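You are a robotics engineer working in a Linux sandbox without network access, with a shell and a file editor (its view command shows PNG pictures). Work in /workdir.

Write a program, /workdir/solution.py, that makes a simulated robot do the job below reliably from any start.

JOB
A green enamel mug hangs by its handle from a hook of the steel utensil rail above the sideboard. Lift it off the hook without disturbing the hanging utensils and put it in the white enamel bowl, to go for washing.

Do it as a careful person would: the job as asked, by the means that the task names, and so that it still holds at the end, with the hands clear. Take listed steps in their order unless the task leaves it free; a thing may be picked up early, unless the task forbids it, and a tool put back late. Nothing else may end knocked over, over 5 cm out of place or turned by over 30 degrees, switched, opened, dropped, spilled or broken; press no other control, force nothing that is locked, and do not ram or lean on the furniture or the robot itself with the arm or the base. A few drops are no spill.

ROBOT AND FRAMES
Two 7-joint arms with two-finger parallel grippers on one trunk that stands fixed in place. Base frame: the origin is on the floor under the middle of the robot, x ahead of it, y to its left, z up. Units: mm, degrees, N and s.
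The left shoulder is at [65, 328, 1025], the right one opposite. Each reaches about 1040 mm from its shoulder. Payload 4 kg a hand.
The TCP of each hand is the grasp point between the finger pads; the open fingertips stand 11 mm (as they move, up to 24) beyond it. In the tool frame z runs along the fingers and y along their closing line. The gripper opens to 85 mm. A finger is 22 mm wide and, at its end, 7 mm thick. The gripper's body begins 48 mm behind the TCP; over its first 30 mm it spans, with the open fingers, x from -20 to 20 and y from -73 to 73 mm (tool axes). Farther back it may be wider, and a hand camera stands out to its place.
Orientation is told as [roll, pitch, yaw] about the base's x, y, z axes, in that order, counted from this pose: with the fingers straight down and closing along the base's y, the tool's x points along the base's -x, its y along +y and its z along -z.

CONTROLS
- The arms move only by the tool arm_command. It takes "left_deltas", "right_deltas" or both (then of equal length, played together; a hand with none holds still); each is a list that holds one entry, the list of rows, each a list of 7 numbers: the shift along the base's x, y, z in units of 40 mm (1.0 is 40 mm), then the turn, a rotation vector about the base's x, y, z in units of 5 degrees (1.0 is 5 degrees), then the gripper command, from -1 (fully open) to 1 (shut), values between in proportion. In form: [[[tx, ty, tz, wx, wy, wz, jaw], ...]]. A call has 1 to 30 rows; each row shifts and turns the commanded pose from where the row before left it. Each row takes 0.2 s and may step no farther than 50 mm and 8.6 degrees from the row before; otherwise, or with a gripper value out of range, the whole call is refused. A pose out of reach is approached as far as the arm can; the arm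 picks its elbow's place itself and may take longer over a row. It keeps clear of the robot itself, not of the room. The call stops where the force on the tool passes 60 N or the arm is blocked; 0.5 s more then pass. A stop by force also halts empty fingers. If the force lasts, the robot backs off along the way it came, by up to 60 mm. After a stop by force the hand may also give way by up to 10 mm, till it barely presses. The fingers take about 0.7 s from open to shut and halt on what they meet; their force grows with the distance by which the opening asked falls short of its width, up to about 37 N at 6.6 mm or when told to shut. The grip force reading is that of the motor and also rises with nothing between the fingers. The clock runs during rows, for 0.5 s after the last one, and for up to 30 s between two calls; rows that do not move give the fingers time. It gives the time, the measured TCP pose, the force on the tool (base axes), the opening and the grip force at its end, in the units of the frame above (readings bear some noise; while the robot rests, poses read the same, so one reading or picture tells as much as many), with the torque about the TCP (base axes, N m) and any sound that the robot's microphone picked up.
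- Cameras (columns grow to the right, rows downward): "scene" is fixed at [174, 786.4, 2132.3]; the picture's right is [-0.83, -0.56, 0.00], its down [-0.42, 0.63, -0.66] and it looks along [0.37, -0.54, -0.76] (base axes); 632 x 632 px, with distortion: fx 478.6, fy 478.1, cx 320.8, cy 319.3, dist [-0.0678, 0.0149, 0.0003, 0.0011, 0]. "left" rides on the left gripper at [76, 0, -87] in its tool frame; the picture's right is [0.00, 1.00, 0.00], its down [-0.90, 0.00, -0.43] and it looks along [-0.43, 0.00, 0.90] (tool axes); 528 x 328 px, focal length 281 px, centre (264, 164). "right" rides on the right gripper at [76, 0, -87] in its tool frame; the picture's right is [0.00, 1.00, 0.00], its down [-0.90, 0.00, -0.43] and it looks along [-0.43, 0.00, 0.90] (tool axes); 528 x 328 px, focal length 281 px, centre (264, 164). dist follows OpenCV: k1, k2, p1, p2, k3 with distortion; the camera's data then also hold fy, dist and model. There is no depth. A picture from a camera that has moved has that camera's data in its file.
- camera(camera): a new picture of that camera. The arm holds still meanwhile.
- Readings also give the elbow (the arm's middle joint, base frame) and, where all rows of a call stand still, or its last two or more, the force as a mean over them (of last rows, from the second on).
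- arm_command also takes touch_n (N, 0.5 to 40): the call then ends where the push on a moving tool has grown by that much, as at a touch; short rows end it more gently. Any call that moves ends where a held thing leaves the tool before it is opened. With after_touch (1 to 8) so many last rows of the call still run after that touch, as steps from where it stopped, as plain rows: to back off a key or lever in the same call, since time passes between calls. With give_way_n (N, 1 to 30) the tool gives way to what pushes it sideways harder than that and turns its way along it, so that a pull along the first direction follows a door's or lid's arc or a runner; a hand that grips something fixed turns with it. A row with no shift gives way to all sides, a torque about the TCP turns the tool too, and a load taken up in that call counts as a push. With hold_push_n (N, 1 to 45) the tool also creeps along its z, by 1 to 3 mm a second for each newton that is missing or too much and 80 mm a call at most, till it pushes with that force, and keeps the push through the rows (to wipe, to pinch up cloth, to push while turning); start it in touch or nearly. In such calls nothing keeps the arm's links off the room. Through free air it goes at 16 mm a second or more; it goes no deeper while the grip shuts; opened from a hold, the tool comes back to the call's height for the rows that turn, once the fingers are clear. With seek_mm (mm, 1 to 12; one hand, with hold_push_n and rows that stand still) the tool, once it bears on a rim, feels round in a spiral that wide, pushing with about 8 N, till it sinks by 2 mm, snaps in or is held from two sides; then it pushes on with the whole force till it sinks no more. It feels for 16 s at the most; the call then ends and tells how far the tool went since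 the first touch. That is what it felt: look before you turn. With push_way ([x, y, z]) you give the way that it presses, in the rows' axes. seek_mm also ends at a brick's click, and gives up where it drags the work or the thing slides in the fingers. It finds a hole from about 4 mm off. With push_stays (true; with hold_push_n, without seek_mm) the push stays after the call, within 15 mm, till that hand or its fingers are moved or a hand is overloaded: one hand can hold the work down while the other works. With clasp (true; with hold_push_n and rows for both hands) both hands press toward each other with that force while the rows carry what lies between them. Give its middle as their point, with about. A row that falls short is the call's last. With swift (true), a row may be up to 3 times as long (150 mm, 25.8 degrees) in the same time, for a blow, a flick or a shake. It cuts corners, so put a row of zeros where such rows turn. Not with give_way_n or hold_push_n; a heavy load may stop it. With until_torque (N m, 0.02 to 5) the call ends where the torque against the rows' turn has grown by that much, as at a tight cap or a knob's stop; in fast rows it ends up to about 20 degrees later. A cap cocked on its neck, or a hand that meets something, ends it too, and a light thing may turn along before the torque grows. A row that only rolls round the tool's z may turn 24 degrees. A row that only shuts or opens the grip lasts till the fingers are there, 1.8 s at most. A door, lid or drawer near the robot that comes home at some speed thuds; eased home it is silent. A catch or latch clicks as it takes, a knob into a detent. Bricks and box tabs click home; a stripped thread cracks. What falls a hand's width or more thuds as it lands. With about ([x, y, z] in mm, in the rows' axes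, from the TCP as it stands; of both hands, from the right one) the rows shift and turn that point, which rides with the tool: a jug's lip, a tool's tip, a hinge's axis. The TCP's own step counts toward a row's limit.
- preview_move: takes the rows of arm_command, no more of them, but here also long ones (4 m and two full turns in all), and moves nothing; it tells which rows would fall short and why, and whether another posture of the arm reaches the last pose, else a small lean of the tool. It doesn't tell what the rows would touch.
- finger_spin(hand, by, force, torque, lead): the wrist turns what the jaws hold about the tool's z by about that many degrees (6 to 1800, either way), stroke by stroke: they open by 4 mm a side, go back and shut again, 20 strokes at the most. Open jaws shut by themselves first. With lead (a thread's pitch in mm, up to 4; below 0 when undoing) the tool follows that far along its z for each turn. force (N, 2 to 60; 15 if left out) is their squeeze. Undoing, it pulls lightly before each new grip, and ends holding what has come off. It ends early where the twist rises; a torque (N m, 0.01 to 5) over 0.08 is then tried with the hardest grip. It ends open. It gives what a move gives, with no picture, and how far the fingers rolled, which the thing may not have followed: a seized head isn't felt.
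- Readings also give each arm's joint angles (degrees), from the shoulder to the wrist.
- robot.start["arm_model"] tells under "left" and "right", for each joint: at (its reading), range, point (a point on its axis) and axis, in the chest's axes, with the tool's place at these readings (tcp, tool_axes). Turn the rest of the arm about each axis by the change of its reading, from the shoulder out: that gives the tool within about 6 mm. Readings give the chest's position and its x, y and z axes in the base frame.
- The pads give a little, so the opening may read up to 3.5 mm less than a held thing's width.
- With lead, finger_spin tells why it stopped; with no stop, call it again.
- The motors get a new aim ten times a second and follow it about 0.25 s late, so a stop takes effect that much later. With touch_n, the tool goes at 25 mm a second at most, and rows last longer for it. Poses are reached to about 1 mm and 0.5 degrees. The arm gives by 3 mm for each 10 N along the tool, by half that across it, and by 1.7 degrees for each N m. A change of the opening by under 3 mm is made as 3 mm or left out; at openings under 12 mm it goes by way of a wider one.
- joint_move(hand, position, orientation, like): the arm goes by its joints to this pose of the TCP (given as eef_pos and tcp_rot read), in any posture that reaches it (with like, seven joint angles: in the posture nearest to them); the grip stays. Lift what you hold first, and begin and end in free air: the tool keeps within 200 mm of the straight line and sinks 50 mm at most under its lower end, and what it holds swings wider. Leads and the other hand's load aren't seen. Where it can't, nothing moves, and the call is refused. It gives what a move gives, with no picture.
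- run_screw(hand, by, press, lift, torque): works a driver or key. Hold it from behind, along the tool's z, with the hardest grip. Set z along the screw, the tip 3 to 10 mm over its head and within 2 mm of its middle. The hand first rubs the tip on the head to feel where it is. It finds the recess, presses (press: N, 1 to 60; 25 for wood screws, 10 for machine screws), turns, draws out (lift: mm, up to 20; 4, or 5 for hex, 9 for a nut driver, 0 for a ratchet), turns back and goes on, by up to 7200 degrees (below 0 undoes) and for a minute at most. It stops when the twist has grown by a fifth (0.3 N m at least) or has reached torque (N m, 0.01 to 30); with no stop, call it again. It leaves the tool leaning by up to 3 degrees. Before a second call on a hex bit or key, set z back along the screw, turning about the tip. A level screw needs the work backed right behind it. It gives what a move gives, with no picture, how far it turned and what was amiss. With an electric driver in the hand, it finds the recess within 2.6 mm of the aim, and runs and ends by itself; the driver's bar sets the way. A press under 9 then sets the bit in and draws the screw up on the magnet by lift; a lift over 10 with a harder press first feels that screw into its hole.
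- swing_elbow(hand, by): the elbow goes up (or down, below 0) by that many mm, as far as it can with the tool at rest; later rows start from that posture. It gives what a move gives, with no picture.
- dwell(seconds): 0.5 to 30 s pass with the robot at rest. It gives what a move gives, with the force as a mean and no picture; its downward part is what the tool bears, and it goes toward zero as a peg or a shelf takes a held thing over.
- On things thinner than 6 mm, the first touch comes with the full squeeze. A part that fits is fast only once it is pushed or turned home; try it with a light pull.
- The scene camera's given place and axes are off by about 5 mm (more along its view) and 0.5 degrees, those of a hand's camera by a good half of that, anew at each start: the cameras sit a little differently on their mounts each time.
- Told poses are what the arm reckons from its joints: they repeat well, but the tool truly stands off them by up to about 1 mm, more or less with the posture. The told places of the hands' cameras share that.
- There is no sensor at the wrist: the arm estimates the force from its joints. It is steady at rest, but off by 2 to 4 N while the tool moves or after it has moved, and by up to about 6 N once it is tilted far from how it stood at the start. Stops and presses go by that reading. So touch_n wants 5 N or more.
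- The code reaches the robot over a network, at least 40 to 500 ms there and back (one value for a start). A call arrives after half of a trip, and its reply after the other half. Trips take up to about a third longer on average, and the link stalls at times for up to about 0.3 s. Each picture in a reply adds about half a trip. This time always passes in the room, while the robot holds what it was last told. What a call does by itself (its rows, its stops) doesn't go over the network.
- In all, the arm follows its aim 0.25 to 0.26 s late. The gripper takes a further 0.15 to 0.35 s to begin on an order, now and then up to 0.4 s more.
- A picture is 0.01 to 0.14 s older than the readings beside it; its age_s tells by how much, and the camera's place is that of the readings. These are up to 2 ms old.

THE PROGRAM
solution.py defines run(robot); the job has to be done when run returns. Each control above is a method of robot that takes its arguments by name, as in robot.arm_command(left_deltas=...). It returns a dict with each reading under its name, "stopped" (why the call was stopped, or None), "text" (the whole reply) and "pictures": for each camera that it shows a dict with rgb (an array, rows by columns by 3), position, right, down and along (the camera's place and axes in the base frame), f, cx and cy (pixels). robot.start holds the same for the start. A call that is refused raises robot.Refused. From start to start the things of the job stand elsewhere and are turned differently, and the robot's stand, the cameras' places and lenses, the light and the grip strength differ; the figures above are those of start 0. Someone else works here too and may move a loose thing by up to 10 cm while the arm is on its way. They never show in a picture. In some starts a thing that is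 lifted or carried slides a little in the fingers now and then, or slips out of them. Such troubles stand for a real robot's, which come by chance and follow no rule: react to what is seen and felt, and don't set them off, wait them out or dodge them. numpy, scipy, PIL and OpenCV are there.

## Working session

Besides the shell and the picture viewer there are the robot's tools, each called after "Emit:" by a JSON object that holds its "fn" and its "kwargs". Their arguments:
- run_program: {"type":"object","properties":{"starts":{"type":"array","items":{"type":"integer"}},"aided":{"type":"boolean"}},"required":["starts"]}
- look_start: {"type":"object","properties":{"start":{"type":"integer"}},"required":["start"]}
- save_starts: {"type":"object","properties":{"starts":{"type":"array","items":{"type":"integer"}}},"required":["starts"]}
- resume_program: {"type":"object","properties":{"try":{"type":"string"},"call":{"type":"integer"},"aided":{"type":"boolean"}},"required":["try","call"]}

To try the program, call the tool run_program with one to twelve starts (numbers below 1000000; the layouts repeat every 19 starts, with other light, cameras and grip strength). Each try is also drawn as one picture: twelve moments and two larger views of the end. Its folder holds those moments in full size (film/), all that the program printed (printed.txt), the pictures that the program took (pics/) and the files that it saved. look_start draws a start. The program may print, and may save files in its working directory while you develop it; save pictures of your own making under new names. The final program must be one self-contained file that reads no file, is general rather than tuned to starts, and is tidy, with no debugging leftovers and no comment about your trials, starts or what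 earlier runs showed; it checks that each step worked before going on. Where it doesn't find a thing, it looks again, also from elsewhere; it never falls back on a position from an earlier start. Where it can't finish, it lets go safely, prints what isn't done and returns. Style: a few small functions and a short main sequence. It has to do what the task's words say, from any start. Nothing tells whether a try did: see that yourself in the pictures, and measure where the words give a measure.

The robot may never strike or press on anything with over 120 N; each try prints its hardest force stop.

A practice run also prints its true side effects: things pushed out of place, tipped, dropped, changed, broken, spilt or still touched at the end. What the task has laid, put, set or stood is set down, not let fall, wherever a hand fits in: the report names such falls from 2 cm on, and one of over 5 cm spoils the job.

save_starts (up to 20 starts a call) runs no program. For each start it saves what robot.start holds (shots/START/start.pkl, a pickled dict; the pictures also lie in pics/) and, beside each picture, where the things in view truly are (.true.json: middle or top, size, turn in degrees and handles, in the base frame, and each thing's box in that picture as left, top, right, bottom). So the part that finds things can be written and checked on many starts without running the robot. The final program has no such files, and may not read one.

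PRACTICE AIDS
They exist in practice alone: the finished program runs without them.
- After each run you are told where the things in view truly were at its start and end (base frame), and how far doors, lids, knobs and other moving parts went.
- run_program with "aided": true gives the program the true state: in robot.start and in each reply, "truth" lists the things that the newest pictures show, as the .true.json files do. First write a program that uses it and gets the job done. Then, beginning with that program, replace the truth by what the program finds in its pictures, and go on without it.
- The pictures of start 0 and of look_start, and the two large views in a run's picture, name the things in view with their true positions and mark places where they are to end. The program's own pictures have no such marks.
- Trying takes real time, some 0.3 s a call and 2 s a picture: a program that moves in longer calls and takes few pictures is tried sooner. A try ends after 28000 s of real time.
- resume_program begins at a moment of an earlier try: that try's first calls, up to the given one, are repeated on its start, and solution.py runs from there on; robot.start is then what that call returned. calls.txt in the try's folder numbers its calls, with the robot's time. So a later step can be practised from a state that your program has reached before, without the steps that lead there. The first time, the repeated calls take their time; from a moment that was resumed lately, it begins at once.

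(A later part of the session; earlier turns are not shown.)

Emit:
{"fn": "run_program", "kwargs": {"starts": [1900,1901,1902,1903,1904,1905,1906,1907,1908,1909]}}

```text
start 1900: the program ran to its end; ended at 40 s after 25 calls; force stops 0; side effects: none; picture: runs/018_start1900/film.png
truly, at the start (base frame, mm): enamel mug middle [716.0, 386.0, 1558.0], turned 89.0 degrees; enamel bowl middle [369.0, 395.0, 886.0], turned 90.0 degrees; dispenser bottle middle [662.0, -560.0, 1114.0], turned -115.0 degrees; lantern charger middle [570.0, 350.0, 870.0], turned -90.0 degrees; lantern middle [410.0, 600.0, 971.0], turned -90.0 degrees; lantern switch middle [361.0, 582.0, 900.0], turned to -9.0 degrees (shut -9.0, open 9.0); rechargeable cell middle [391.0, 102.0, 871.0], turned -10.0 degrees; hibiscus drawer middle [635.0, 578.0, 1164.0], slid to 0.0 (shut 0.0, open 117.0); mace drawer middle [635.0, 578.0, 1064.0], slid to 0.0 (shut 0.0, open 117.0); sprung minus contact middle [524.0, 100.0, 893.0], slid to -0.0 (shut 0.0, open 4.0); cardamom drawer middle [635.0, 578.0, 1264.0], slid to 0.0 (shut 0.0, open 117.0); cell charger middle [570.0, 100.0, 878.0], turned -90.0 degrees; lantern charger wall switch middle [757.0, 304.0, 999.0], turned to 9.0 degrees (shut -9.0, open 9.0); lantern charger cord middle [714.0, 367.0, 888.0]; selim pod drawer middle [635.0, 578.0, 1364.0], slid to 0.0 (shut 0.0, open 117.0); match drawer middle [450.0, 197.0, 721.0], slid to 0.0 (shut 0.0, open 281.0)
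truly, at the end (base frame, mm): enamel mug middle [358.0, 408.0, 900.0], turned 136.0 degrees; enamel bowl middle [366.0, 398.0, 886.0], turned 91.0 degrees; dispenser bottle middle [662.0, -560.0, 1114.0], turned -115.0 degrees; lantern charger middle [570.0, 350.0, 870.0], turned -90.0 degrees; rechargeable cell middle [391.0, 102.0, 871.0], turned -10.0 degrees; lantern switch middle [361.0, 582.0, 900.0], turned to -9.0 degrees (shut -9.0, open 9.0); lantern middle [410.0, 600.0, 971.0], turned -90.0 degrees; sprung minus contact middle [524.0, 100.0, 893.0], slid to -0.0 (shut 0.0, open 4.0); cell charger middle [570.0, 100.0, 878.0], turned -90.0 degrees; match drawer middle [450.0, 197.0, 721.0], slid to 0.0 (shut 0.0, open 281.0); mace drawer middle [635.0, 578.0, 1064.0], slid to 0.0 (shut 0.0, open 117.0); lantern charger cord middle [714.0, 367.0, 888.0]; lantern charger plug middle [758.0, 370.0, 1000.0], turned -90.0 degrees; lantern charger wall switch middle [757.0, 304.0, 999.0], turned to 9.0 degrees (shut -9.0, open 9.0); hibiscus drawer middle [635.0, 578.0, 1164.0], slid to 0.0 (shut 0.0, open 117.0); cell charger cord middle [714.0, 139.0, 888.0]
truly, parts that move: lantern switch turns from -9 (shut) to 9 (open) degrees: -9 at the start, -9 to -9 on the way, -9 at the end; hibiscus drawer slides from 0 (shut) to 117 (open) mm: 0 at the start, 0 to 0 on the way, 0 at the end; mace drawer slides from 0 (shut) to 117 (open) mm: 0 at the start, 0 to 0 on the way, 0 at the end; sprung minus contact slides from 0 (shut) to 4 (open) mm: -0 at the start, -0 to -0 on the way, -0 at the end; cardamom drawer slides from 0 (shut) to 117 (open) mm: 0 at the start, 0 to 0 on the way, 0 at the end; lantern charger wall switch turns from -9 (shut) to 9 (open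) degrees: 9 at the start, 9 to 9 on the way, 9 at the end; selim pod drawer slides from 0 (shut) to 117 (open) mm: 0 at the start, 0 to 0 on the way, 0 at the end; match drawer slides from 0 (shut) to 281 (open) mm: 0 at the start, 0 to 0 on the way, 0 at the end
Done: the mug is in the bowl.

start 1901: the program ran to its end; ended at 56 s after 27 calls; force stops 0; side effects: none; picture: runs/018_start1901/film.png
truly, at the start (base frame, mm): enamel mug middle [666.0, 386.0, 1558.0], turned 89.0 degrees; enamel bowl middle [320.0, 455.0, 886.0], turned -176.0 degrees; dispenser bottle middle [612.0, -560.0, 1114.0], turned -115.0 degrees; lantern charger middle [520.0, 350.0, 870.0], turned -90.0 degrees; hibiscus drawer middle [585.0, 578.0, 1164.0], slid to 0.0 (shut 0.0, open 117.0); mace drawer middle [585.0, 578.0, 1064.0], slid to 0.0 (shut 0.0, open 117.0); lantern middle [360.0, 600.0, 971.0], turned -90.0 degrees; lantern switch middle [311.0, 582.0, 900.0], turned to -9.0 degrees (shut -9.0, open 9.0); sprung minus contact middle [474.0, 100.0, 893.0], slid to -0.0 (shut 0.0, open 4.0); cardamom drawer middle [585.0, 578.0, 1264.0], slid to 0.0 (shut 0.0, open 117.0); rechargeable cell middle [341.0, 102.0, 871.0], turned -10.0 degrees; lantern charger plug middle [708.0, 370.0, 1000.0], turned -90.0 degrees; lantern charger cord middle [664.0, 367.0, 888.0]; cell charger middle [520.0, 100.0, 878.0], turned -90.0 degrees; cell charger plug middle [708.0, 150.0, 1000.0], turned -90.0 degrees; selim pod drawer middle [585.0, 578.0, 1364.0], slid to 0.0 (shut 0.0, open 117.0)
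truly, at the end (base frame, mm): enamel mug middle [310.0, 463.0, 900.0], turned 141.0 degrees; enamel bowl middle [320.0, 455.0, 886.0], turned -176.0 degrees; lantern switch middle [311.0, 582.0, 900.0], turned to -9.0 degrees (shut -9.0, open 9.0); lantern middle [360.0, 600.0, 971.0], turned -90.0 degrees; lantern charger middle [520.0, 350.0, 870.0], turned -90.0 degrees; dispenser bottle middle [612.0, -560.0, 1114.0], turned -115.0 degrees; rechargeable cell middle [341.0, 102.0, 871.0], turned -10.0 degrees; mace drawer middle [585.0, 578.0, 1064.0], slid to 0.0 (shut 0.0, open 117.0); hibiscus drawer middle [585.0, 578.0, 1164.0], slid to 0.0 (shut 0.0, open 117.0); lantern charger cord middle [664.0, 367.0, 888.0]; match drawer middle [400.0, 197.0, 721.0], slid to 0.0 (shut 0.0, open 281.0); lantern charger plug middle [708.0, 370.0, 1000.0], turned -90.0 degrees; cell charger middle [520.0, 100.0, 878.0], turned -90.0 degrees; lantern charger wall switch middle [707.0, 304.0, 999.0], turned to 9.0 degrees (shut -9.0, open 9.0); cardamom drawer middle [585.0, 578.0, 1264.0], slid to 0.0 (shut 0.0, open 117.0); garlic drawer middle [585.0, 713.0, 1064.0], slid to 0.0 (shut 0.0, open 117.0)
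truly, parts that move: hibiscus drawer slides from 0 (shut) to 117 (open) mm: 0 at the start, 0 to 0 on the way, 0 at the end; mace drawer slides from 0 (shut) to 117 (open) mm: 0 at the start, 0 to 0 on the way, 0 at the end; lantern switch turns from -9 (shut) to 9 (open) degrees: -9 at the start, -9 to -9 on the way, -9 at the end; sprung minus contact slides from 0 (shut) to 4 (open) mm: -0 at the start, -0 to -0 on the way, -0 at the end; cardamom drawer slides from 0 (shut) to 117 (open) mm: 0 at the start, 0 to 0 on the way, 0 at the end; selim pod drawer slides from 0 (shut) to 117 (open) mm: 0 at the start, 0 to 0 on the way, 0 at the end; coriander drawer slides from 0 (shut) to 117 (open) mm: 0 at the start, 0 to 0 on the way, 0 at the end; bay leaf drawer slides from 0 (shut) to 117 (open) mm: 0 at the start, 0 to 0 on the way, 0 at the end
Done: the mug is in the bowl.

start 1902: the program ran to its end; ended at 43 s after 25 calls; force stops 0; side effects: none; picture: runs/018_start1902/film.png
truly, at the start (base frame, mm): enamel mug middle [666.0, 337.0, 1558.0], turned 89.0 degrees; enamel bowl middle [318.0, 238.0, 886.0], turned -77.0 degrees; hibiscus drawer middle [585.0, 528.0, 1164.0], slid to 0.0 (shut 0.0, open 117.0); lantern middle [360.0, 550.0, 971.0], turned -90.0 degrees; mace drawer middle [585.0, 528.0, 1064.0], slid to 0.0 (shut 0.0, open 117.0); lantern charger middle [520.0, 300.0, 870.0], turned -90.0 degrees; lantern switch middle [311.0, 532.0, 900.0], turned to -9.0 degrees (shut -9.0, open 9.0); cardamom drawer middle [585.0, 528.0, 1264.0], slid to 0.0 (shut 0.0, open 117.0); dispenser bottle middle [612.0, -610.0, 1114.0], turned -115.0 degrees; lantern charger plug middle [708.0, 320.0, 1000.0], turned -90.0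 degrees; lantern charger wall switch middle [707.0, 254.0, 999.0], turned to 9.0 degrees (shut -9.0, open 9.0); selim pod drawer middle [585.0, 528.0, 1364.0], slid to 0.0 (shut 0.0, open 117.0); lantern charger cord middle [664.0, 317.0, 888.0]; sprung minus contact middle [474.0, 50.0, 893.0], slid to -0.0 (shut 0.0, open 4.0); rechargeable cell middle [341.0, 52.0, 871.0], turned -10.0 degrees; lemon grass drawer middle [585.0, 663.0, 1164.0], slid to 0.0 (shut 0.0, open 117.0)
truly, at the end (base frame, mm): enamel mug middle [307.0, 248.0, 900.0], turned 142.0 degrees; enamel bowl middle [317.0, 239.0, 886.0], turned -77.0 degrees; rechargeable cell middle [341.0, 52.0, 871.0], turned -10.0 degrees; sprung minus contact middle [474.0, 50.0, 893.0], slid to -0.0 (shut 0.0, open 4.0); cell charger middle [520.0, 50.0, 878.0], turned -90.0 degrees; lantern charger middle [520.0, 300.0, 870.0], turned -90.0 degrees; match drawer middle [400.0, 147.0, 721.0], slid to 0.0 (shut 0.0, open 281.0); dispenser bottle middle [612.0, -610.0, 1114.0], turned -115.0 degrees; cell charger cord middle [664.0, 89.0, 888.0]; cell charger plug middle [708.0, 100.0, 1000.0], turned -90.0 degrees; lantern switch middle [311.0, 532.0, 900.0], turned to -9.0 degrees (shut -9.0, open 9.0); lantern charger wall switch middle [707.0, 254.0, 999.0], turned to 9.0 degrees (shut -9.0, open 9.0); lantern middle [360.0, 550.0, 971.0], turned -90.0 degrees; lantern charger cord middle [664.0, 317.0, 888.0]; cell charger wall switch middle [707.0, 34.0, 999.0], turned to 9.0 degrees (shut -9.0, open 9.0); lantern charger plug middle [708.0, 320.0, 1000.0], turned -90.0 degrees
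truly, parts that move: hibiscus drawer slides from 0 (shut) to 117 (open) mm: 0 at the start, 0 to 0 on the way, 0 at the end; mace drawer slides from 0 (shut) to 117 (open) mm: 0 at the start, 0 to 0 on the way, 0 at the end; lantern switch turns from -9 (shut) to 9 (open) degrees: -9 at the start, -9 to -9 on the way, -9 at the end; cardamom drawer slides from 0 (shut) to 117 (open) mm: 0 at the start, 0 to 0 on the way, 0 at the end; lantern charger wall switch turns from -9 (shut) to 9 (open) degrees: 9 at the start, 9 to 9 on the way, 9 at the end; selim pod drawer slides from 0 (shut) to 117 (open) mm: 0 at the start, 0 to 0 on the way, 0 at the end; sprung minus contact slides from 0 (shut) to 4 (open) mm: -0 at the start, -0 to -0 on the way, -0 at the end; lemon grass drawer slides from 0 (shut) to 117 (open) mm: 0 at the start, 0 to 0 on the way, 0 at the end
Done: the mug is in the bowl.

start 1903: the program ran to its end; ended at 52 s after 27 calls; force stops 0; side effects: none; picture: runs/018_start1903/film.png
truly, at the start (base frame, mm): enamel mug middle [666.0, 287.0, 1558.0], turned 89.0 degrees; enamel bowl middle [322.0, 218.0, 886.0], turned -72.0 degrees; lantern middle [360.0, 500.0, 971.0], turned -90.0 degrees; hibiscus drawer middle [585.0, 478.0, 1164.0], slid to 0.0 (shut 0.0, open 117.0); mace drawer middle [585.0, 478.0, 1064.0], slid to 0.0 (shut 0.0, open 117.0); lantern switch middle [311.0, 482.0, 900.0], turned to -9.0 degrees (shut -9.0, open 9.0); cardamom drawer middle [585.0, 478.0, 1264.0], slid to 0.0 (shut 0.0, open 117.0); lantern charger middle [520.0, 250.0, 870.0], turned -90.0 degrees; sprung minus contact middle [474.0, 0.0, 893.0], slid to -0.0 (shut 0.0, open 4.0); selim pod drawer middle [585.0,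 478.0, 1364.0], slid to 0.0 (shut 0.0, open 117.0); cell charger middle [520.0, 0.0, 878.0], turned -90.0 degrees; lemon grass drawer middle [585.0, 613.0, 1164.0], slid to 0.0 (shut 0.0, open 117.0); garlic drawer middle [585.0, 613.0, 1064.0], slid to 0.0 (shut 0.0, open 117.0); lantern charger plug middle [708.0, 270.0, 1000.0], turned -90.0 degrees; cell charger plug middle [708.0, 50.0, 1000.0], turned -90.0 degrees; star anise drawer middle [585.0, 613.0, 1264.0], slid to 0.0 (shut 0.0, open 117.0)
truly, at the end (base frame, mm): enamel mug middle [314.0, 225.0, 900.0], turned 137.0 degrees; enamel bowl middle [322.0, 218.0, 886.0], turned -72.0 degrees; rechargeable cell middle [341.0, 2.0, 871.0], turned -10.0 degrees; sprung minus contact middle [474.0, 0.0, 893.0], slid to -0.0 (shut 0.0, open 4.0); lantern charger middle [520.0, 250.0, 870.0], turned -90.0 degrees; cell charger middle [520.0, 0.0, 878.0], turned -90.0 degrees; cell charger wall switch middle [707.0, -16.0, 999.0], turned to 9.0 degrees (shut -9.0, open 9.0); match drawer middle [400.0, 97.0, 721.0], slid to 0.0 (shut 0.0, open 281.0); cell charger plug middle [708.0, 50.0, 1000.0], turned -90.0 degrees; lantern switch middle [311.0, 482.0, 900.0], turned to -9.0 degrees (shut -9.0, open 9.0); lantern middle [360.0, 500.0, 971.0], turned -90.0 degrees; turner middle [660.0, -110.0, 1446.0], turned 180.0 degrees; cell charger cord middle [664.0, 39.0, 888.0]; lantern charger wall switch middle [707.0, 204.0, 999.0], turned to 9.0 degrees (shut -9.0, open 9.0); lantern charger cord middle [664.0, 267.0, 888.0]; lantern charger plug middle [708.0, 270.0, 1000.0], turned -90.0 degrees
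truly, parts that move: hibiscus drawer slides from 0 (shut) to 117 (open) mm: 0 at the start, 0 to 0 on the way, 0 at the end; mace drawer slides from 0 (shut) to 117 (open) mm: 0 at the start, 0 to 0 on the way, 0 at the end; lantern switch turns from -9 (shut) to 9 (open) degrees: -9 at the start, -9 to -9 on the way, -9 at the end; cardamom drawer slides from 0 (shut) to 117 (open) mm: 0 at the start, 0 to 0 on the way, 0 at the end; sprung minus contact slides from 0 (shut) to 4 (open) mm: -0 at the start, -0 to -0 on the way, -0 at the end; selim pod drawer slides from 0 (shut) to 117 (open) mm: 0 at the start, 0 to 0 on the way, 0 at the end; lemon grass drawer slides from 0 (shut) to 117 (open) mm: 0 at the start, 0 to 0 on the way, 0 at the end; garlic drawer slides from 0 (shut) to 117 (open) mm: 0 at the start, 0 to 0 on the way, 0 at the end
Done: the mug is in the bowl.

start 1904: the program ran to its end; ended at 54 s after 27 calls; force stops 0; side effects: none; picture: runs/018_start1904/film.png
truly, at the start (base frame, mm): enamel mug middle [716.0, 337.0, 1558.0], turned 89.0 degrees; enamel bowl middle [388.0, 327.0, 886.0], turned 166.0 degrees; lantern middle [410.0, 550.0, 971.0], turned -90.0 degrees; lantern switch middle [361.0, 532.0, 900.0], turned to -9.0 degrees (shut -9.0, open 9.0); hibiscus drawer middle [635.0, 528.0, 1164.0], slid to 0.0 (shut 0.0, open 117.0); mace drawer middle [635.0, 528.0, 1064.0], slid to 0.0 (shut 0.0, open 117.0); lantern charger middle [570.0, 300.0, 870.0], turned -90.0 degrees; cardamom drawer middle [635.0, 528.0, 1264.0], slid to 0.0 (shut 0.0, open 117.0); sprung minus contact middle [524.0, 50.0, 893.0], slid to -0.0 (shut 0.0, open 4.0); rechargeable cell middle [391.0, 52.0, 871.0], turned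 -10.0 degrees; cell charger middle [570.0, 50.0, 878.0], turned -90.0 degrees; lantern charger plug middle [758.0, 320.0, 1000.0], turned -90.0 degrees; cell charger wall switch middle [757.0, 34.0, 999.0], turned to 9.0 degrees (shut -9.0, open 9.0); selim pod drawer middle [635.0, 528.0, 1364.0], slid to 0.0 (shut 0.0, open 117.0); lantern charger wall switch middle [757.0, 254.0, 999.0], turned to 9.0 degrees (shut -9.0, open 9.0); lantern charger cord middle [714.0, 317.0, 888.0]
truly, at the end (base frame, mm): enamel mug middle [379.0, 338.0, 900.0], turned 137.0 degrees; enamel bowl middle [387.0, 328.0, 886.0], turned 166.0 degrees; rechargeable cell middle [391.0, 52.0, 871.0], turned -10.0 degrees; lantern charger middle [570.0, 300.0, 870.0], turned -90.0 degrees; sprung minus contact middle [524.0, 50.0, 893.0], slid to -0.0 (shut 0.0, open 4.0); lantern switch middle [361.0, 532.0, 900.0], turned to -9.0 degrees (shut -9.0, open 9.0); cell charger middle [570.0, 50.0, 878.0], turned -90.0 degrees; lantern middle [410.0, 550.0, 971.0], turned -90.0 degrees; match drawer middle [450.0, 147.0, 721.0], slid to 0.0 (shut 0.0, open 281.0); lantern charger cord middle [714.0, 317.0, 888.0]; lantern charger plug middle [758.0, 320.0, 1000.0], turned -90.0 degrees; lantern charger wall switch middle [757.0, 254.0, 999.0], turned to 9.0 degrees (shut -9.0, open 9.0); mace drawer middle [635.0, 528.0, 1064.0], slid to 0.0 (shut 0.0, open 117.0); cell charger plug middle [758.0, 100.0, 1000.0], turned -90.0 degrees; hibiscus drawer middle [635.0, 528.0, 1164.0], slid to 0.0 (shut 0.0, open 117.0); cell charger cord middle [714.0, 89.0, 888.0]
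truly, parts that move: lantern switch turns from -9 (shut) to 9 (open) degrees: -9 at the start, -9 to -9 on the way, -9 at the end; hibiscus drawer slides from 0 (shut) to 117 (open) mm: 0 at the start, 0 to 0 on the way, 0 at the end; mace drawer slides from 0 (shut) to 117 (open) mm: 0 at the start, 0 to 0 on the way, 0 at the end; cardamom drawer slides from 0 (shut) to 117 (open) mm: 0 at the start, 0 to 0 on the way, 0 at the end; sprung minus contact slides from 0 (shut) to 4 (open) mm: -0 at the start, -0 to -0 on the way, -0 at the end; cell charger wall switch turns from -9 (shut) to 9 (open) degrees: 9 at the start, 9 to 9 on the way, 9 at the end; selim pod drawer slides from 0 (shut) to 117 (open) mm: 0 at the start, 0 to 0 on the way, 0 at the end; lantern charger wall switch turns from -9 (shut) to 9 (open) degrees: 9 at the start, 9 to 9 on the way, 9 at the end
Done: the mug is in the bowl.

start 1905: the program ran to its end; ended at 42 s after 25 calls; force stops 0; side effects: none; picture: runs/018_start1905/film.png
truly, at the start (base frame, mm): enamel mug middle [666.0, 337.0, 1558.0], turned 89.0 degrees; enamel bowl middle [331.0, 222.0, 886.0], turned -77.0 degrees; hibiscus drawer middle [585.0, 528.0, 1164.0], slid to 0.0 (shut 0.0, open 117.0); lantern middle [360.0, 550.0, 971.0], turned -90.0 degrees; mace drawer middle [585.0, 528.0, 1064.0], slid to 0.0 (shut 0.0, open 117.0); lantern charger middle [520.0, 300.0, 870.0], turned -90.0 degrees; lantern switch middle [311.0, 532.0, 900.0], turned to -9.0 degrees (shut -9.0, open 9.0); cardamom drawer middle [585.0, 528.0, 1264.0], slid to 0.0 (shut 0.0, open 117.0); dispenser bottle middle [612.0, -610.0, 1114.0], turned -115.0 degrees; selim pod drawer middle [585.0, 528.0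, 1364.0], slid to 0.0 (shut 0.0, open 117.0); lantern charger cord middle [664.0, 317.0, 888.0]; sprung minus contact middle [474.0, 50.0, 893.0], slid to -0.0 (shut 0.0, open 4.0); rechargeable cell middle [341.0, 52.0, 871.0], turned -10.0 degrees; lemon grass drawer middle [585.0, 663.0, 1164.0], slid to 0.0 (shut 0.0, open 117.0); garlic drawer middle [585.0, 663.0, 1064.0], slid to 0.0 (shut 0.0, open 117.0); star anise drawer middle [585.0, 663.0, 1264.0], slid to 0.0 (shut 0.0, open 117.0)
truly, at the end (base frame, mm): enamel mug middle [319.0, 230.0, 900.0], turned 142.0 degrees; enamel bowl middle [330.0, 223.0, 886.0], turned -76.0 degrees; rechargeable cell middle [341.0, 52.0, 871.0], turned -10.0 degrees; cell charger middle [520.0, 50.0, 878.0], turned -90.0 degrees; lantern charger middle [520.0, 300.0, 870.0], turned -90.0 degrees; match drawer middle [400.0, 147.0, 721.0], slid to 0.0 (shut 0.0, open 281.0); dispenser bottle middle [612.0, -610.0, 1114.0], turned -115.0 degrees; cell charger cord middle [664.0, 89.0, 888.0]; cell charger plug middle [708.0, 100.0, 1000.0], turned -90.0 degrees; cell charger wall switch middle [707.0, 34.0, 999.0], turned to 9.0 degrees (shut -9.0, open 9.0); lantern charger wall switch middle [707.0, 254.0, 999.0], turned to 9.0 degrees (shut -9.0, open 9.0); lantern charger cord middle [664.0, 317.0, 888.0]; lantern charger plug middle [708.0, 320.0, 1000.0], turned -90.0 degrees; lantern switch middle [311.0, 532.0, 900.0], turned to -9.0 degrees (shut -9.0, open 9.0); lantern middle [360.0, 550.0, 971.0], turned -90.0 degrees
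truly, parts that move: hibiscus drawer slides from 0 (shut) to 117 (open) mm: 0 at the start, 0 to 0 on the way, 0 at the end; mace drawer slides from 0 (shut) to 117 (open) mm: 0 at the start, 0 to 0 on the way, 0 at the end; lantern switch turns from -9 (shut) to 9 (open) degrees: -9 at the start, -9 to -9 on the way, -9 at the end; cardamom drawer slides from 0 (shut) to 117 (open) mm: 0 at the start, 0 to 0 on the way, 0 at the end; selim pod drawer slides from 0 (shut) to 117 (open) mm: 0 at the start, 0 to 0 on the way, 0 at the end; sprung minus contact slides from 0 (shut) to 4 (open) mm: -0 at the start, -0 to -0 on the way, -0 at the end; lemon grass drawer slides from 0 (shut) to 117 (open) mm: 0 at the start, 0 to 0 on the way, 0 at the end; garlic drawer slides from 0 (shut) to 117 (open) mm: 0 at the start, 0 to 0 on the way, 0 at the end
Done: the mug is in the bowl.

start 1906: the program ran to its end; ended at 54 s after 27 calls; force stops 0; side effects: none; picture: runs/018_start1906/film.png
truly, at the start (base frame, mm): enamel mug middle [666.0, 386.0, 1558.0], turned 89.0 degrees; enamel bowl middle [334.0, 270.0, 886.0], turned -93.0 degrees; dispenser bottle middle [612.0, -560.0, 1114.0], turned -115.0 degrees; lantern charger middle [520.0, 350.0, 870.0], turned -90.0 degrees; hibiscus drawer middle [585.0, 578.0, 1164.0], slid to 0.0 (shut 0.0, open 117.0); mace drawer middle [585.0, 578.0, 1064.0], slid to 0.0 (shut 0.0, open 117.0); lantern middle [360.0, 600.0, 971.0], turned -90.0 degrees; lantern switch middle [311.0, 582.0, 900.0], turned to -9.0 degrees (shut -9.0, open 9.0); sprung minus contact middle [474.0, 100.0, 893.0], slid to -0.0 (shut 0.0, open 4.0); cardamom drawer middle [585.0, 578.0, 1264.0], slid to 0.0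 (shut 0.0, open 117.0); rechargeable cell middle [341.0, 102.0, 871.0], turned -10.0 degrees; lantern charger plug middle [708.0, 370.0, 1000.0], turned -90.0 degrees; lantern charger wall switch middle [707.0, 304.0, 999.0], turned to 9.0 degrees (shut -9.0, open 9.0); lantern charger cord middle [664.0, 367.0, 888.0]; cell charger middle [520.0, 100.0, 878.0], turned -90.0 degrees; selim pod drawer middle [585.0, 578.0, 1364.0], slid to 0.0 (shut 0.0, open 117.0)
truly, at the end (base frame, mm): enamel mug middle [324.0, 280.0, 900.0], turned 141.0 degrees; enamel bowl middle [332.0, 271.0, 886.0], turned -93.0 degrees; rechargeable cell middle [341.0, 102.0, 871.0], turned -10.0 degrees; cell charger middle [520.0, 100.0, 878.0], turned -90.0 degrees; dispenser bottle middle [612.0, -560.0, 1114.0], turned -115.0 degrees; lantern charger middle [520.0, 350.0, 870.0], turned -90.0 degrees; match drawer middle [400.0, 197.0, 721.0], slid to 0.0 (shut 0.0, open 281.0); cell charger cord middle [664.0, 139.0, 888.0]; cell charger plug middle [708.0, 150.0, 1000.0], turned -90.0 degrees; cell charger wall switch middle [707.0, 84.0, 999.0], turned to 9.0 degrees (shut -9.0, open 9.0); lantern charger wall switch middle [707.0, 304.0, 999.0], turned to 9.0 degrees (shut -9.0, open 9.0); lantern charger cord middle [664.0, 367.0, 888.0]; lantern charger plug middle [708.0, 370.0, 1000.0], turned -90.0 degrees; lantern switch middle [311.0, 582.0, 900.0], turned to -9.0 degrees (shut -9.0, open 9.0); lantern middle [360.0, 600.0, 971.0], turned -90.0 degrees
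truly, parts that move: hibiscus drawer slides from 0 (shut) to 117 (open) mm: 0 at the start, 0 to 0 on the way, 0 at the end; mace drawer slides from 0 (shut) to 117 (open) mm: 0 at the start, 0 to 0 on the way, 0 at the end; lantern switch turns from -9 (shut) to 9 (open) degrees: -9 at the start, -9 to -9 on the way, -9 at the end; sprung minus contact slides from 0 (shut) to 4 (open) mm: -0 at the start, -0 to -0 on the way, -0 at the end; cardamom drawer slides from 0 (shut) to 117 (open) mm: 0 at the start, 0 to 0 on the way, 0 at the end; lantern charger wall switch turns from -9 (shut) to 9 (open) degrees: 9 at the start, 9 to 9 on the way, 9 at the end; selim pod drawer slides from 0 (shut) to 117 (open) mm: 0 at the start, 0 to 0 on the way, 0 at the end; coriander drawer slides from 0 (shut) to 117 (open) mm: 0 at the start, 0 to 0 on the way, 0 at the end
Done: the mug is in the bowl.

start 1907: the program ran to its end; ended at 46 s after 26 calls; force stops 0; side effects: none; picture: runs/018_start1907/film.png
truly, at the start (base frame, mm): enamel mug middle [716.0, -313.0, 1558.0], turned 89.0 degrees; enamel bowl middle [376.0, -309.0, 886.0], turned 21.0 degrees; basil drawer middle [635.0, 283.0, 1164.0], slid to 0.0 (shut 0.0, open 117.0); vanilla drawer middle [635.0, 283.0, 1064.0], slid to 0.0 (shut 0.0, open 117.0); sesame drawer middle [635.0, 418.0, 1164.0], slid to 0.0 (shut 0.0, open 117.0); tamarind drawer middle [635.0, 418.0, 1064.0], slid to 0.0 (shut 0.0, open 117.0); dried shrimp drawer middle [635.0, 283.0, 1264.0], slid to 0.0 (shut 0.0, open 117.0); locust bean drawer middle [635.0, 418.0, 1264.0], slid to 0.0 (shut 0.0, open 117.0); lantern middle [410.0, -100.0, 971.0], turned -90.0 degrees; lantern switch middle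 [361.0, -118.0, 900.0], turned to -9.0 degrees (shut -9.0, open 9.0); mint drawer middle [635.0, 148.0, 1164.0], slid to 0.0 (shut 0.0, open 117.0); allspice drawer middle [635.0, 148.0, 1064.0], slid to 0.0 (shut 0.0, open 117.0); lantern charger middle [570.0, -350.0, 870.0], turned -90.0 degrees; hibiscus drawer middle [635.0, -122.0, 1164.0], slid to 0.0 (shut 0.0, open 117.0); mustard seed drawer middle [635.0, 553.0, 1164.0], slid to 0.0 (shut 0.0, open 117.0); mace drawer middle [635.0, -122.0, 1064.0], slid to 0.0 (shut 0.0, open 117.0)
truly, at the end (base frame, mm): enamel mug middle [365.0, -299.0, 900.0], turned 138.0 degrees; enamel bowl middle [375.0, -308.0, 886.0], turned 21.0 degrees; lantern charger middle [570.0, -350.0, 870.0], turned -90.0 degrees; rechargeable cell middle [391.0, -598.0, 871.0], turned -10.0 degrees; basil drawer middle [635.0, 283.0, 1164.0], slid to 0.0 (shut 0.0, open 117.0); vanilla drawer middle [635.0, 283.0, 1064.0], slid to 0.0 (shut 0.0, open 117.0); sesame drawer middle [635.0, 418.0, 1164.0], slid to 0.0 (shut 0.0, open 117.0); tamarind drawer middle [635.0, 418.0, 1064.0], slid to 0.0 (shut 0.0, open 117.0); sprung minus contact middle [524.0, -600.0, 893.0], slid to -0.0 (shut 0.0, open 4.0); dried shrimp drawer middle [635.0, 283.0, 1264.0], slid to 0.0 (shut 0.0, open 117.0); locust bean drawer middle [635.0, 418.0, 1264.0], slid to 0.0 (shut 0.0, open 117.0); lantern switch middle [361.0, -118.0, 900.0], turned to -9.0 degrees (shut -9.0, open 9.0); lantern middle [410.0, -100.0, 971.0], turned -90.0 degrees; mint drawer middle [635.0, 148.0, 1164.0], slid to 0.0 (shut 0.0, open 117.0); allspice drawer middle [635.0, 148.0, 1064.0], slid to 0.0 (shut 0.0, open 117.0); cell charger middle [570.0, -600.0, 878.0],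 turned -90.0 degrees
truly, parts that move: basil drawer slides from 0 (shut) to 117 (open) mm: 0 at the start, 0 to 0 on the way, 0 at the end; vanilla drawer slides from 0 (shut) to 117 (open) mm: 0 at the start, 0 to 0 on the way, 0 at the end; sesame drawer slides from 0 (shut) to 117 (open) mm: 0 at the start, 0 to 0 on the way, 0 at the end; tamarind drawer slides from 0 (shut) to 117 (open) mm: 0 at the start, 0 to 0 on the way, 0 at the end; dried shrimp drawer slides from 0 (shut) to 117 (open) mm: 0 at the start, 0 to 0 on the way, 0 at the end; locust bean drawer slides from 0 (shut) to 117 (open) mm: 0 at the start, 0 to 0 on the way, 0 at the end; lantern switch turns from -9 (shut) to 9 (open) degrees: -9 at the start, -9 to -9 on the way, -9 at the end; mint drawer slides from 0 (shut) to 117 (open) mm: 0 at the start, 0 to 0 on the way, 0 at the end
Done: the mug is in the bowl.

start 1908: the program ran to its end; ended at 43 s after 26 calls; force stops 0; side effects: none; picture: runs/018_start1908/film.png
truly, at the start (base frame, mm): enamel mug middle [666.0, -263.0, 1558.0], turned 89.0 degrees; enamel bowl middle [345.0, -274.0, 886.0], turned -4.0 degrees; basil drawer middle [585.0, 333.0, 1164.0], slid to 0.0 (shut 0.0, open 117.0); vanilla drawer middle [585.0, 333.0, 1064.0], slid to 0.0 (shut 0.0, open 117.0); dried shrimp drawer middle [585.0, 333.0, 1264.0], slid to 0.0 (shut 0.0, open 117.0); sesame drawer middle [585.0, 468.0, 1164.0], slid to 0.0 (shut 0.0, open 117.0); mint drawer middle [585.0, 198.0, 1164.0], slid to 0.0 (shut 0.0, open 117.0); tamarind drawer middle [585.0, 468.0, 1064.0], slid to 0.0 (shut 0.0, open 117.0); allspice drawer middle [585.0, 198.0, 1064.0], slid to 0.0 (shut 0.0, open 117.0); locust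 bean drawer middle [585.0, 468.0, 1264.0], slid to 0.0 (shut 0.0, open 117.0); stock cube drawer middle [585.0, 198.0, 1264.0], slid to 0.0 (shut 0.0, open 117.0); lantern charger middle [520.0, -300.0, 870.0], turned -90.0 degrees; chilli drawer middle [585.0, 333.0, 1364.0], slid to 0.0 (shut 0.0, open 117.0); sprung minus contact middle [474.0, -550.0, 893.0], slid to -0.0 (shut 0.0, open 4.0); rechargeable cell middle [341.0, -548.0, 871.0], turned -10.0 degrees; hibiscus drawer middle [585.0, -72.0, 1164.0], slid to 0.0 (shut 0.0, open 117.0)
truly, at the end (base frame, mm): enamel mug middle [335.0, -264.0, 900.0], turned 138.0 degrees; enamel bowl middle [345.0, -274.0, 886.0], turned -4.0 degrees; basil drawer middle [585.0, 333.0, 1164.0], slid to 0.0 (shut 0.0, open 117.0); vanilla drawer middle [585.0, 333.0, 1064.0], slid to 0.0 (shut 0.0, open 117.0); dried shrimp drawer middle [585.0, 333.0, 1264.0], slid to 0.0 (shut 0.0, open 117.0); sesame drawer middle [585.0, 468.0, 1164.0], slid to 0.0 (shut 0.0, open 117.0); mint drawer middle [585.0, 198.0, 1164.0], slid to 0.0 (shut 0.0, open 117.0); lantern charger middle [520.0, -300.0, 870.0], turned -90.0 degrees; rechargeable cell middle [341.0, -548.0, 871.0], turned -10.0 degrees; tamarind drawer middle [585.0, 468.0, 1064.0], slid to 0.0 (shut 0.0, open 117.0); allspice drawer middle [585.0, 198.0, 1064.0], slid to 0.0 (shut 0.0, open 117.0); sprung minus contact middle [474.0, -550.0, 893.0], slid to -0.0 (shut 0.0, open 4.0); locust bean drawer middle [585.0, 468.0, 1264.0], slid to 0.0 (shut 0.0, open 117.0); stock cube drawer middle [585.0, 198.0, 1264.0], slid to 0.0 (shut 0.0, open 117.0); cell charger middle [520.0, -550.0, 878.0], turned -90.0 degrees; chilli drawer middle [585.0, 333.0, 1364.0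], slid to 0.0 (shut 0.0, open 117.0)
truly, parts that move: basil drawer slides from 0 (shut) to 117 (open) mm: 0 at the start, 0 to 0 on the way, 0 at the end; vanilla drawer slides from 0 (shut) to 117 (open) mm: 0 at the start, 0 to 0 on the way, 0 at the end; dried shrimp drawer slides from 0 (shut) to 117 (open) mm: 0 at the start, 0 to 0 on the way, 0 at the end; sesame drawer slides from 0 (shut) to 117 (open) mm: 0 at the start, 0 to 0 on the way, 0 at the end; mint drawer slides from 0 (shut) to 117 (open) mm: 0 at the start, 0 to 0 on the way, 0 at the end; tamarind drawer slides from 0 (shut) to 117 (open) mm: 0 at the start, 0 to 0 on the way, 0 at the end; allspice drawer slides from 0 (shut) to 117 (open) mm: 0 at the start, 0 to 0 on the way, 0 at the end; locust bean drawer slides from 0 (shut) to 117 (open) mm: 0 at the start, 0 to 0 on the way, 0 at the end
Done: the mug is in the bowl.

start 1909: the program ran to its end; ended at 44 s after 26 calls; force stops 0; side effects: none; picture: runs/018_start1909/film.png
truly, at the start (base frame, mm): enamel mug middle [666.0, -363.0, 1558.0], turned 89.0 degrees; enamel bowl middle [336.0, -308.0, 886.0], turned 172.0 degrees; sesame drawer middle [585.0, 368.0, 1164.0], slid to 0.0 (shut 0.0, open 117.0); tamarind drawer middle [585.0, 368.0, 1064.0], slid to 0.0 (shut 0.0, open 117.0); basil drawer middle [585.0, 232.0, 1164.0], slid to 0.0 (shut 0.0, open 117.0); vanilla drawer middle [585.0, 232.0, 1064.0], slid to 0.0 (shut 0.0, open 117.0); locust bean drawer middle [585.0, 368.0, 1264.0], slid to 0.0 (shut 0.0, open 117.0); lantern middle [360.0, -150.0, 971.0], turned -90.0 degrees; hibiscus drawer middle [585.0, -173.0, 1164.0], slid to 0.0 (shut 0.0, open 117.0); dried shrimp drawer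 middle [585.0, 232.0, 1264.0], slid to 0.0 (shut 0.0, open 117.0); mustard seed drawer middle [585.0, 503.0, 1164.0], slid to 0.0 (shut 0.0, open 117.0); mace drawer middle [585.0, -173.0, 1064.0], slid to 0.0 (shut 0.0, open 117.0); moringa drawer middle [585.0, 503.0, 1064.0], slid to 0.0 (shut 0.0, open 117.0); lantern switch middle [311.0, -168.0, 900.0], turned to -9.0 degrees (shut -9.0, open 9.0); cardamom drawer middle [585.0, -173.0, 1264.0], slid to 0.0 (shut 0.0, open 117.0); melon seed drawer middle [585.0, 503.0, 1264.0], slid to 0.0 (shut 0.0, open 117.0)
truly, at the end (base frame, mm): enamel mug middle [326.0, -303.0, 900.0], turned 140.0 degrees; enamel bowl middle [336.0, -308.0, 886.0], turned 172.0 degrees; sesame drawer middle [585.0, 368.0, 1164.0], slid to 0.0 (shut 0.0, open 117.0); tamarind drawer middle [585.0, 368.0, 1064.0], slid to 0.0 (shut 0.0, open 117.0); basil drawer middle [585.0, 232.0, 1164.0], slid to 0.0 (shut 0.0, open 117.0); vanilla drawer middle [585.0, 232.0, 1064.0], slid to 0.0 (shut 0.0, open 117.0); locust bean drawer middle [585.0, 368.0, 1264.0], slid to 0.0 (shut 0.0, open 117.0); lantern charger middle [520.0, -400.0, 870.0], turned -90.0 degrees; lantern middle [360.0, -150.0, 971.0], turned -90.0 degrees; lantern switch middle [311.0, -168.0, 900.0], turned to -9.0 degrees (shut -9.0, open 9.0); dried shrimp drawer middle [585.0, 232.0, 1264.0], slid to 0.0 (shut 0.0, open 117.0); mustard seed drawer middle [585.0, 503.0, 1164.0], slid to 0.0 (shut 0.0, open 117.0); moringa drawer middle [585.0, 503.0, 1064.0], slid to 0.0 (shut 0.0, open 117.0); melon seed drawer middle [585.0, 503.0, 1264.0], slid to 0.0 (shut 0.0, open 117.0); rechargeable cell middle [341.0, -648.0, 871.0], turned -10.0 degrees; paprika drawer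 middle [585.0, 368.0, 1364.0], slid to 0.0 (shut 0.0, open 117.0)
truly, parts that move: sesame drawer slides from 0 (shut) to 117 (open) mm: 0 at the start, 0 to 0 on the way, 0 at the end; tamarind drawer slides from 0 (shut) to 117 (open) mm: 0 at the start, 0 to 0 on the way, 0 at the end; basil drawer slides from 0 (shut) to 117 (open) mm: 0 at the start, 0 to 0 on the way, 0 at the end; vanilla drawer slides from 0 (shut) to 117 (open) mm: 0 at the start, 0 to 0 on the way, 0 at the end; locust bean drawer slides from 0 (shut) to 117 (open) mm: 0 at the start, 0 to 0 on the way, 0 at the end; hibiscus drawer slides from 0 (shut) to 117 (open) mm: 0 at the start, 0 to 0 on the way, 0 at the end; dried shrimp drawer slides from 0 (shut) to 117 (open) mm: 0 at the start, 0 to 0 on the way, 0 at the end; mustard seed drawer slides from 0 (shut) to 117 (open) mm: 0 at the start, 0 to 0 on the way, 0 at the end
Done: the mug is in the bowl.
```

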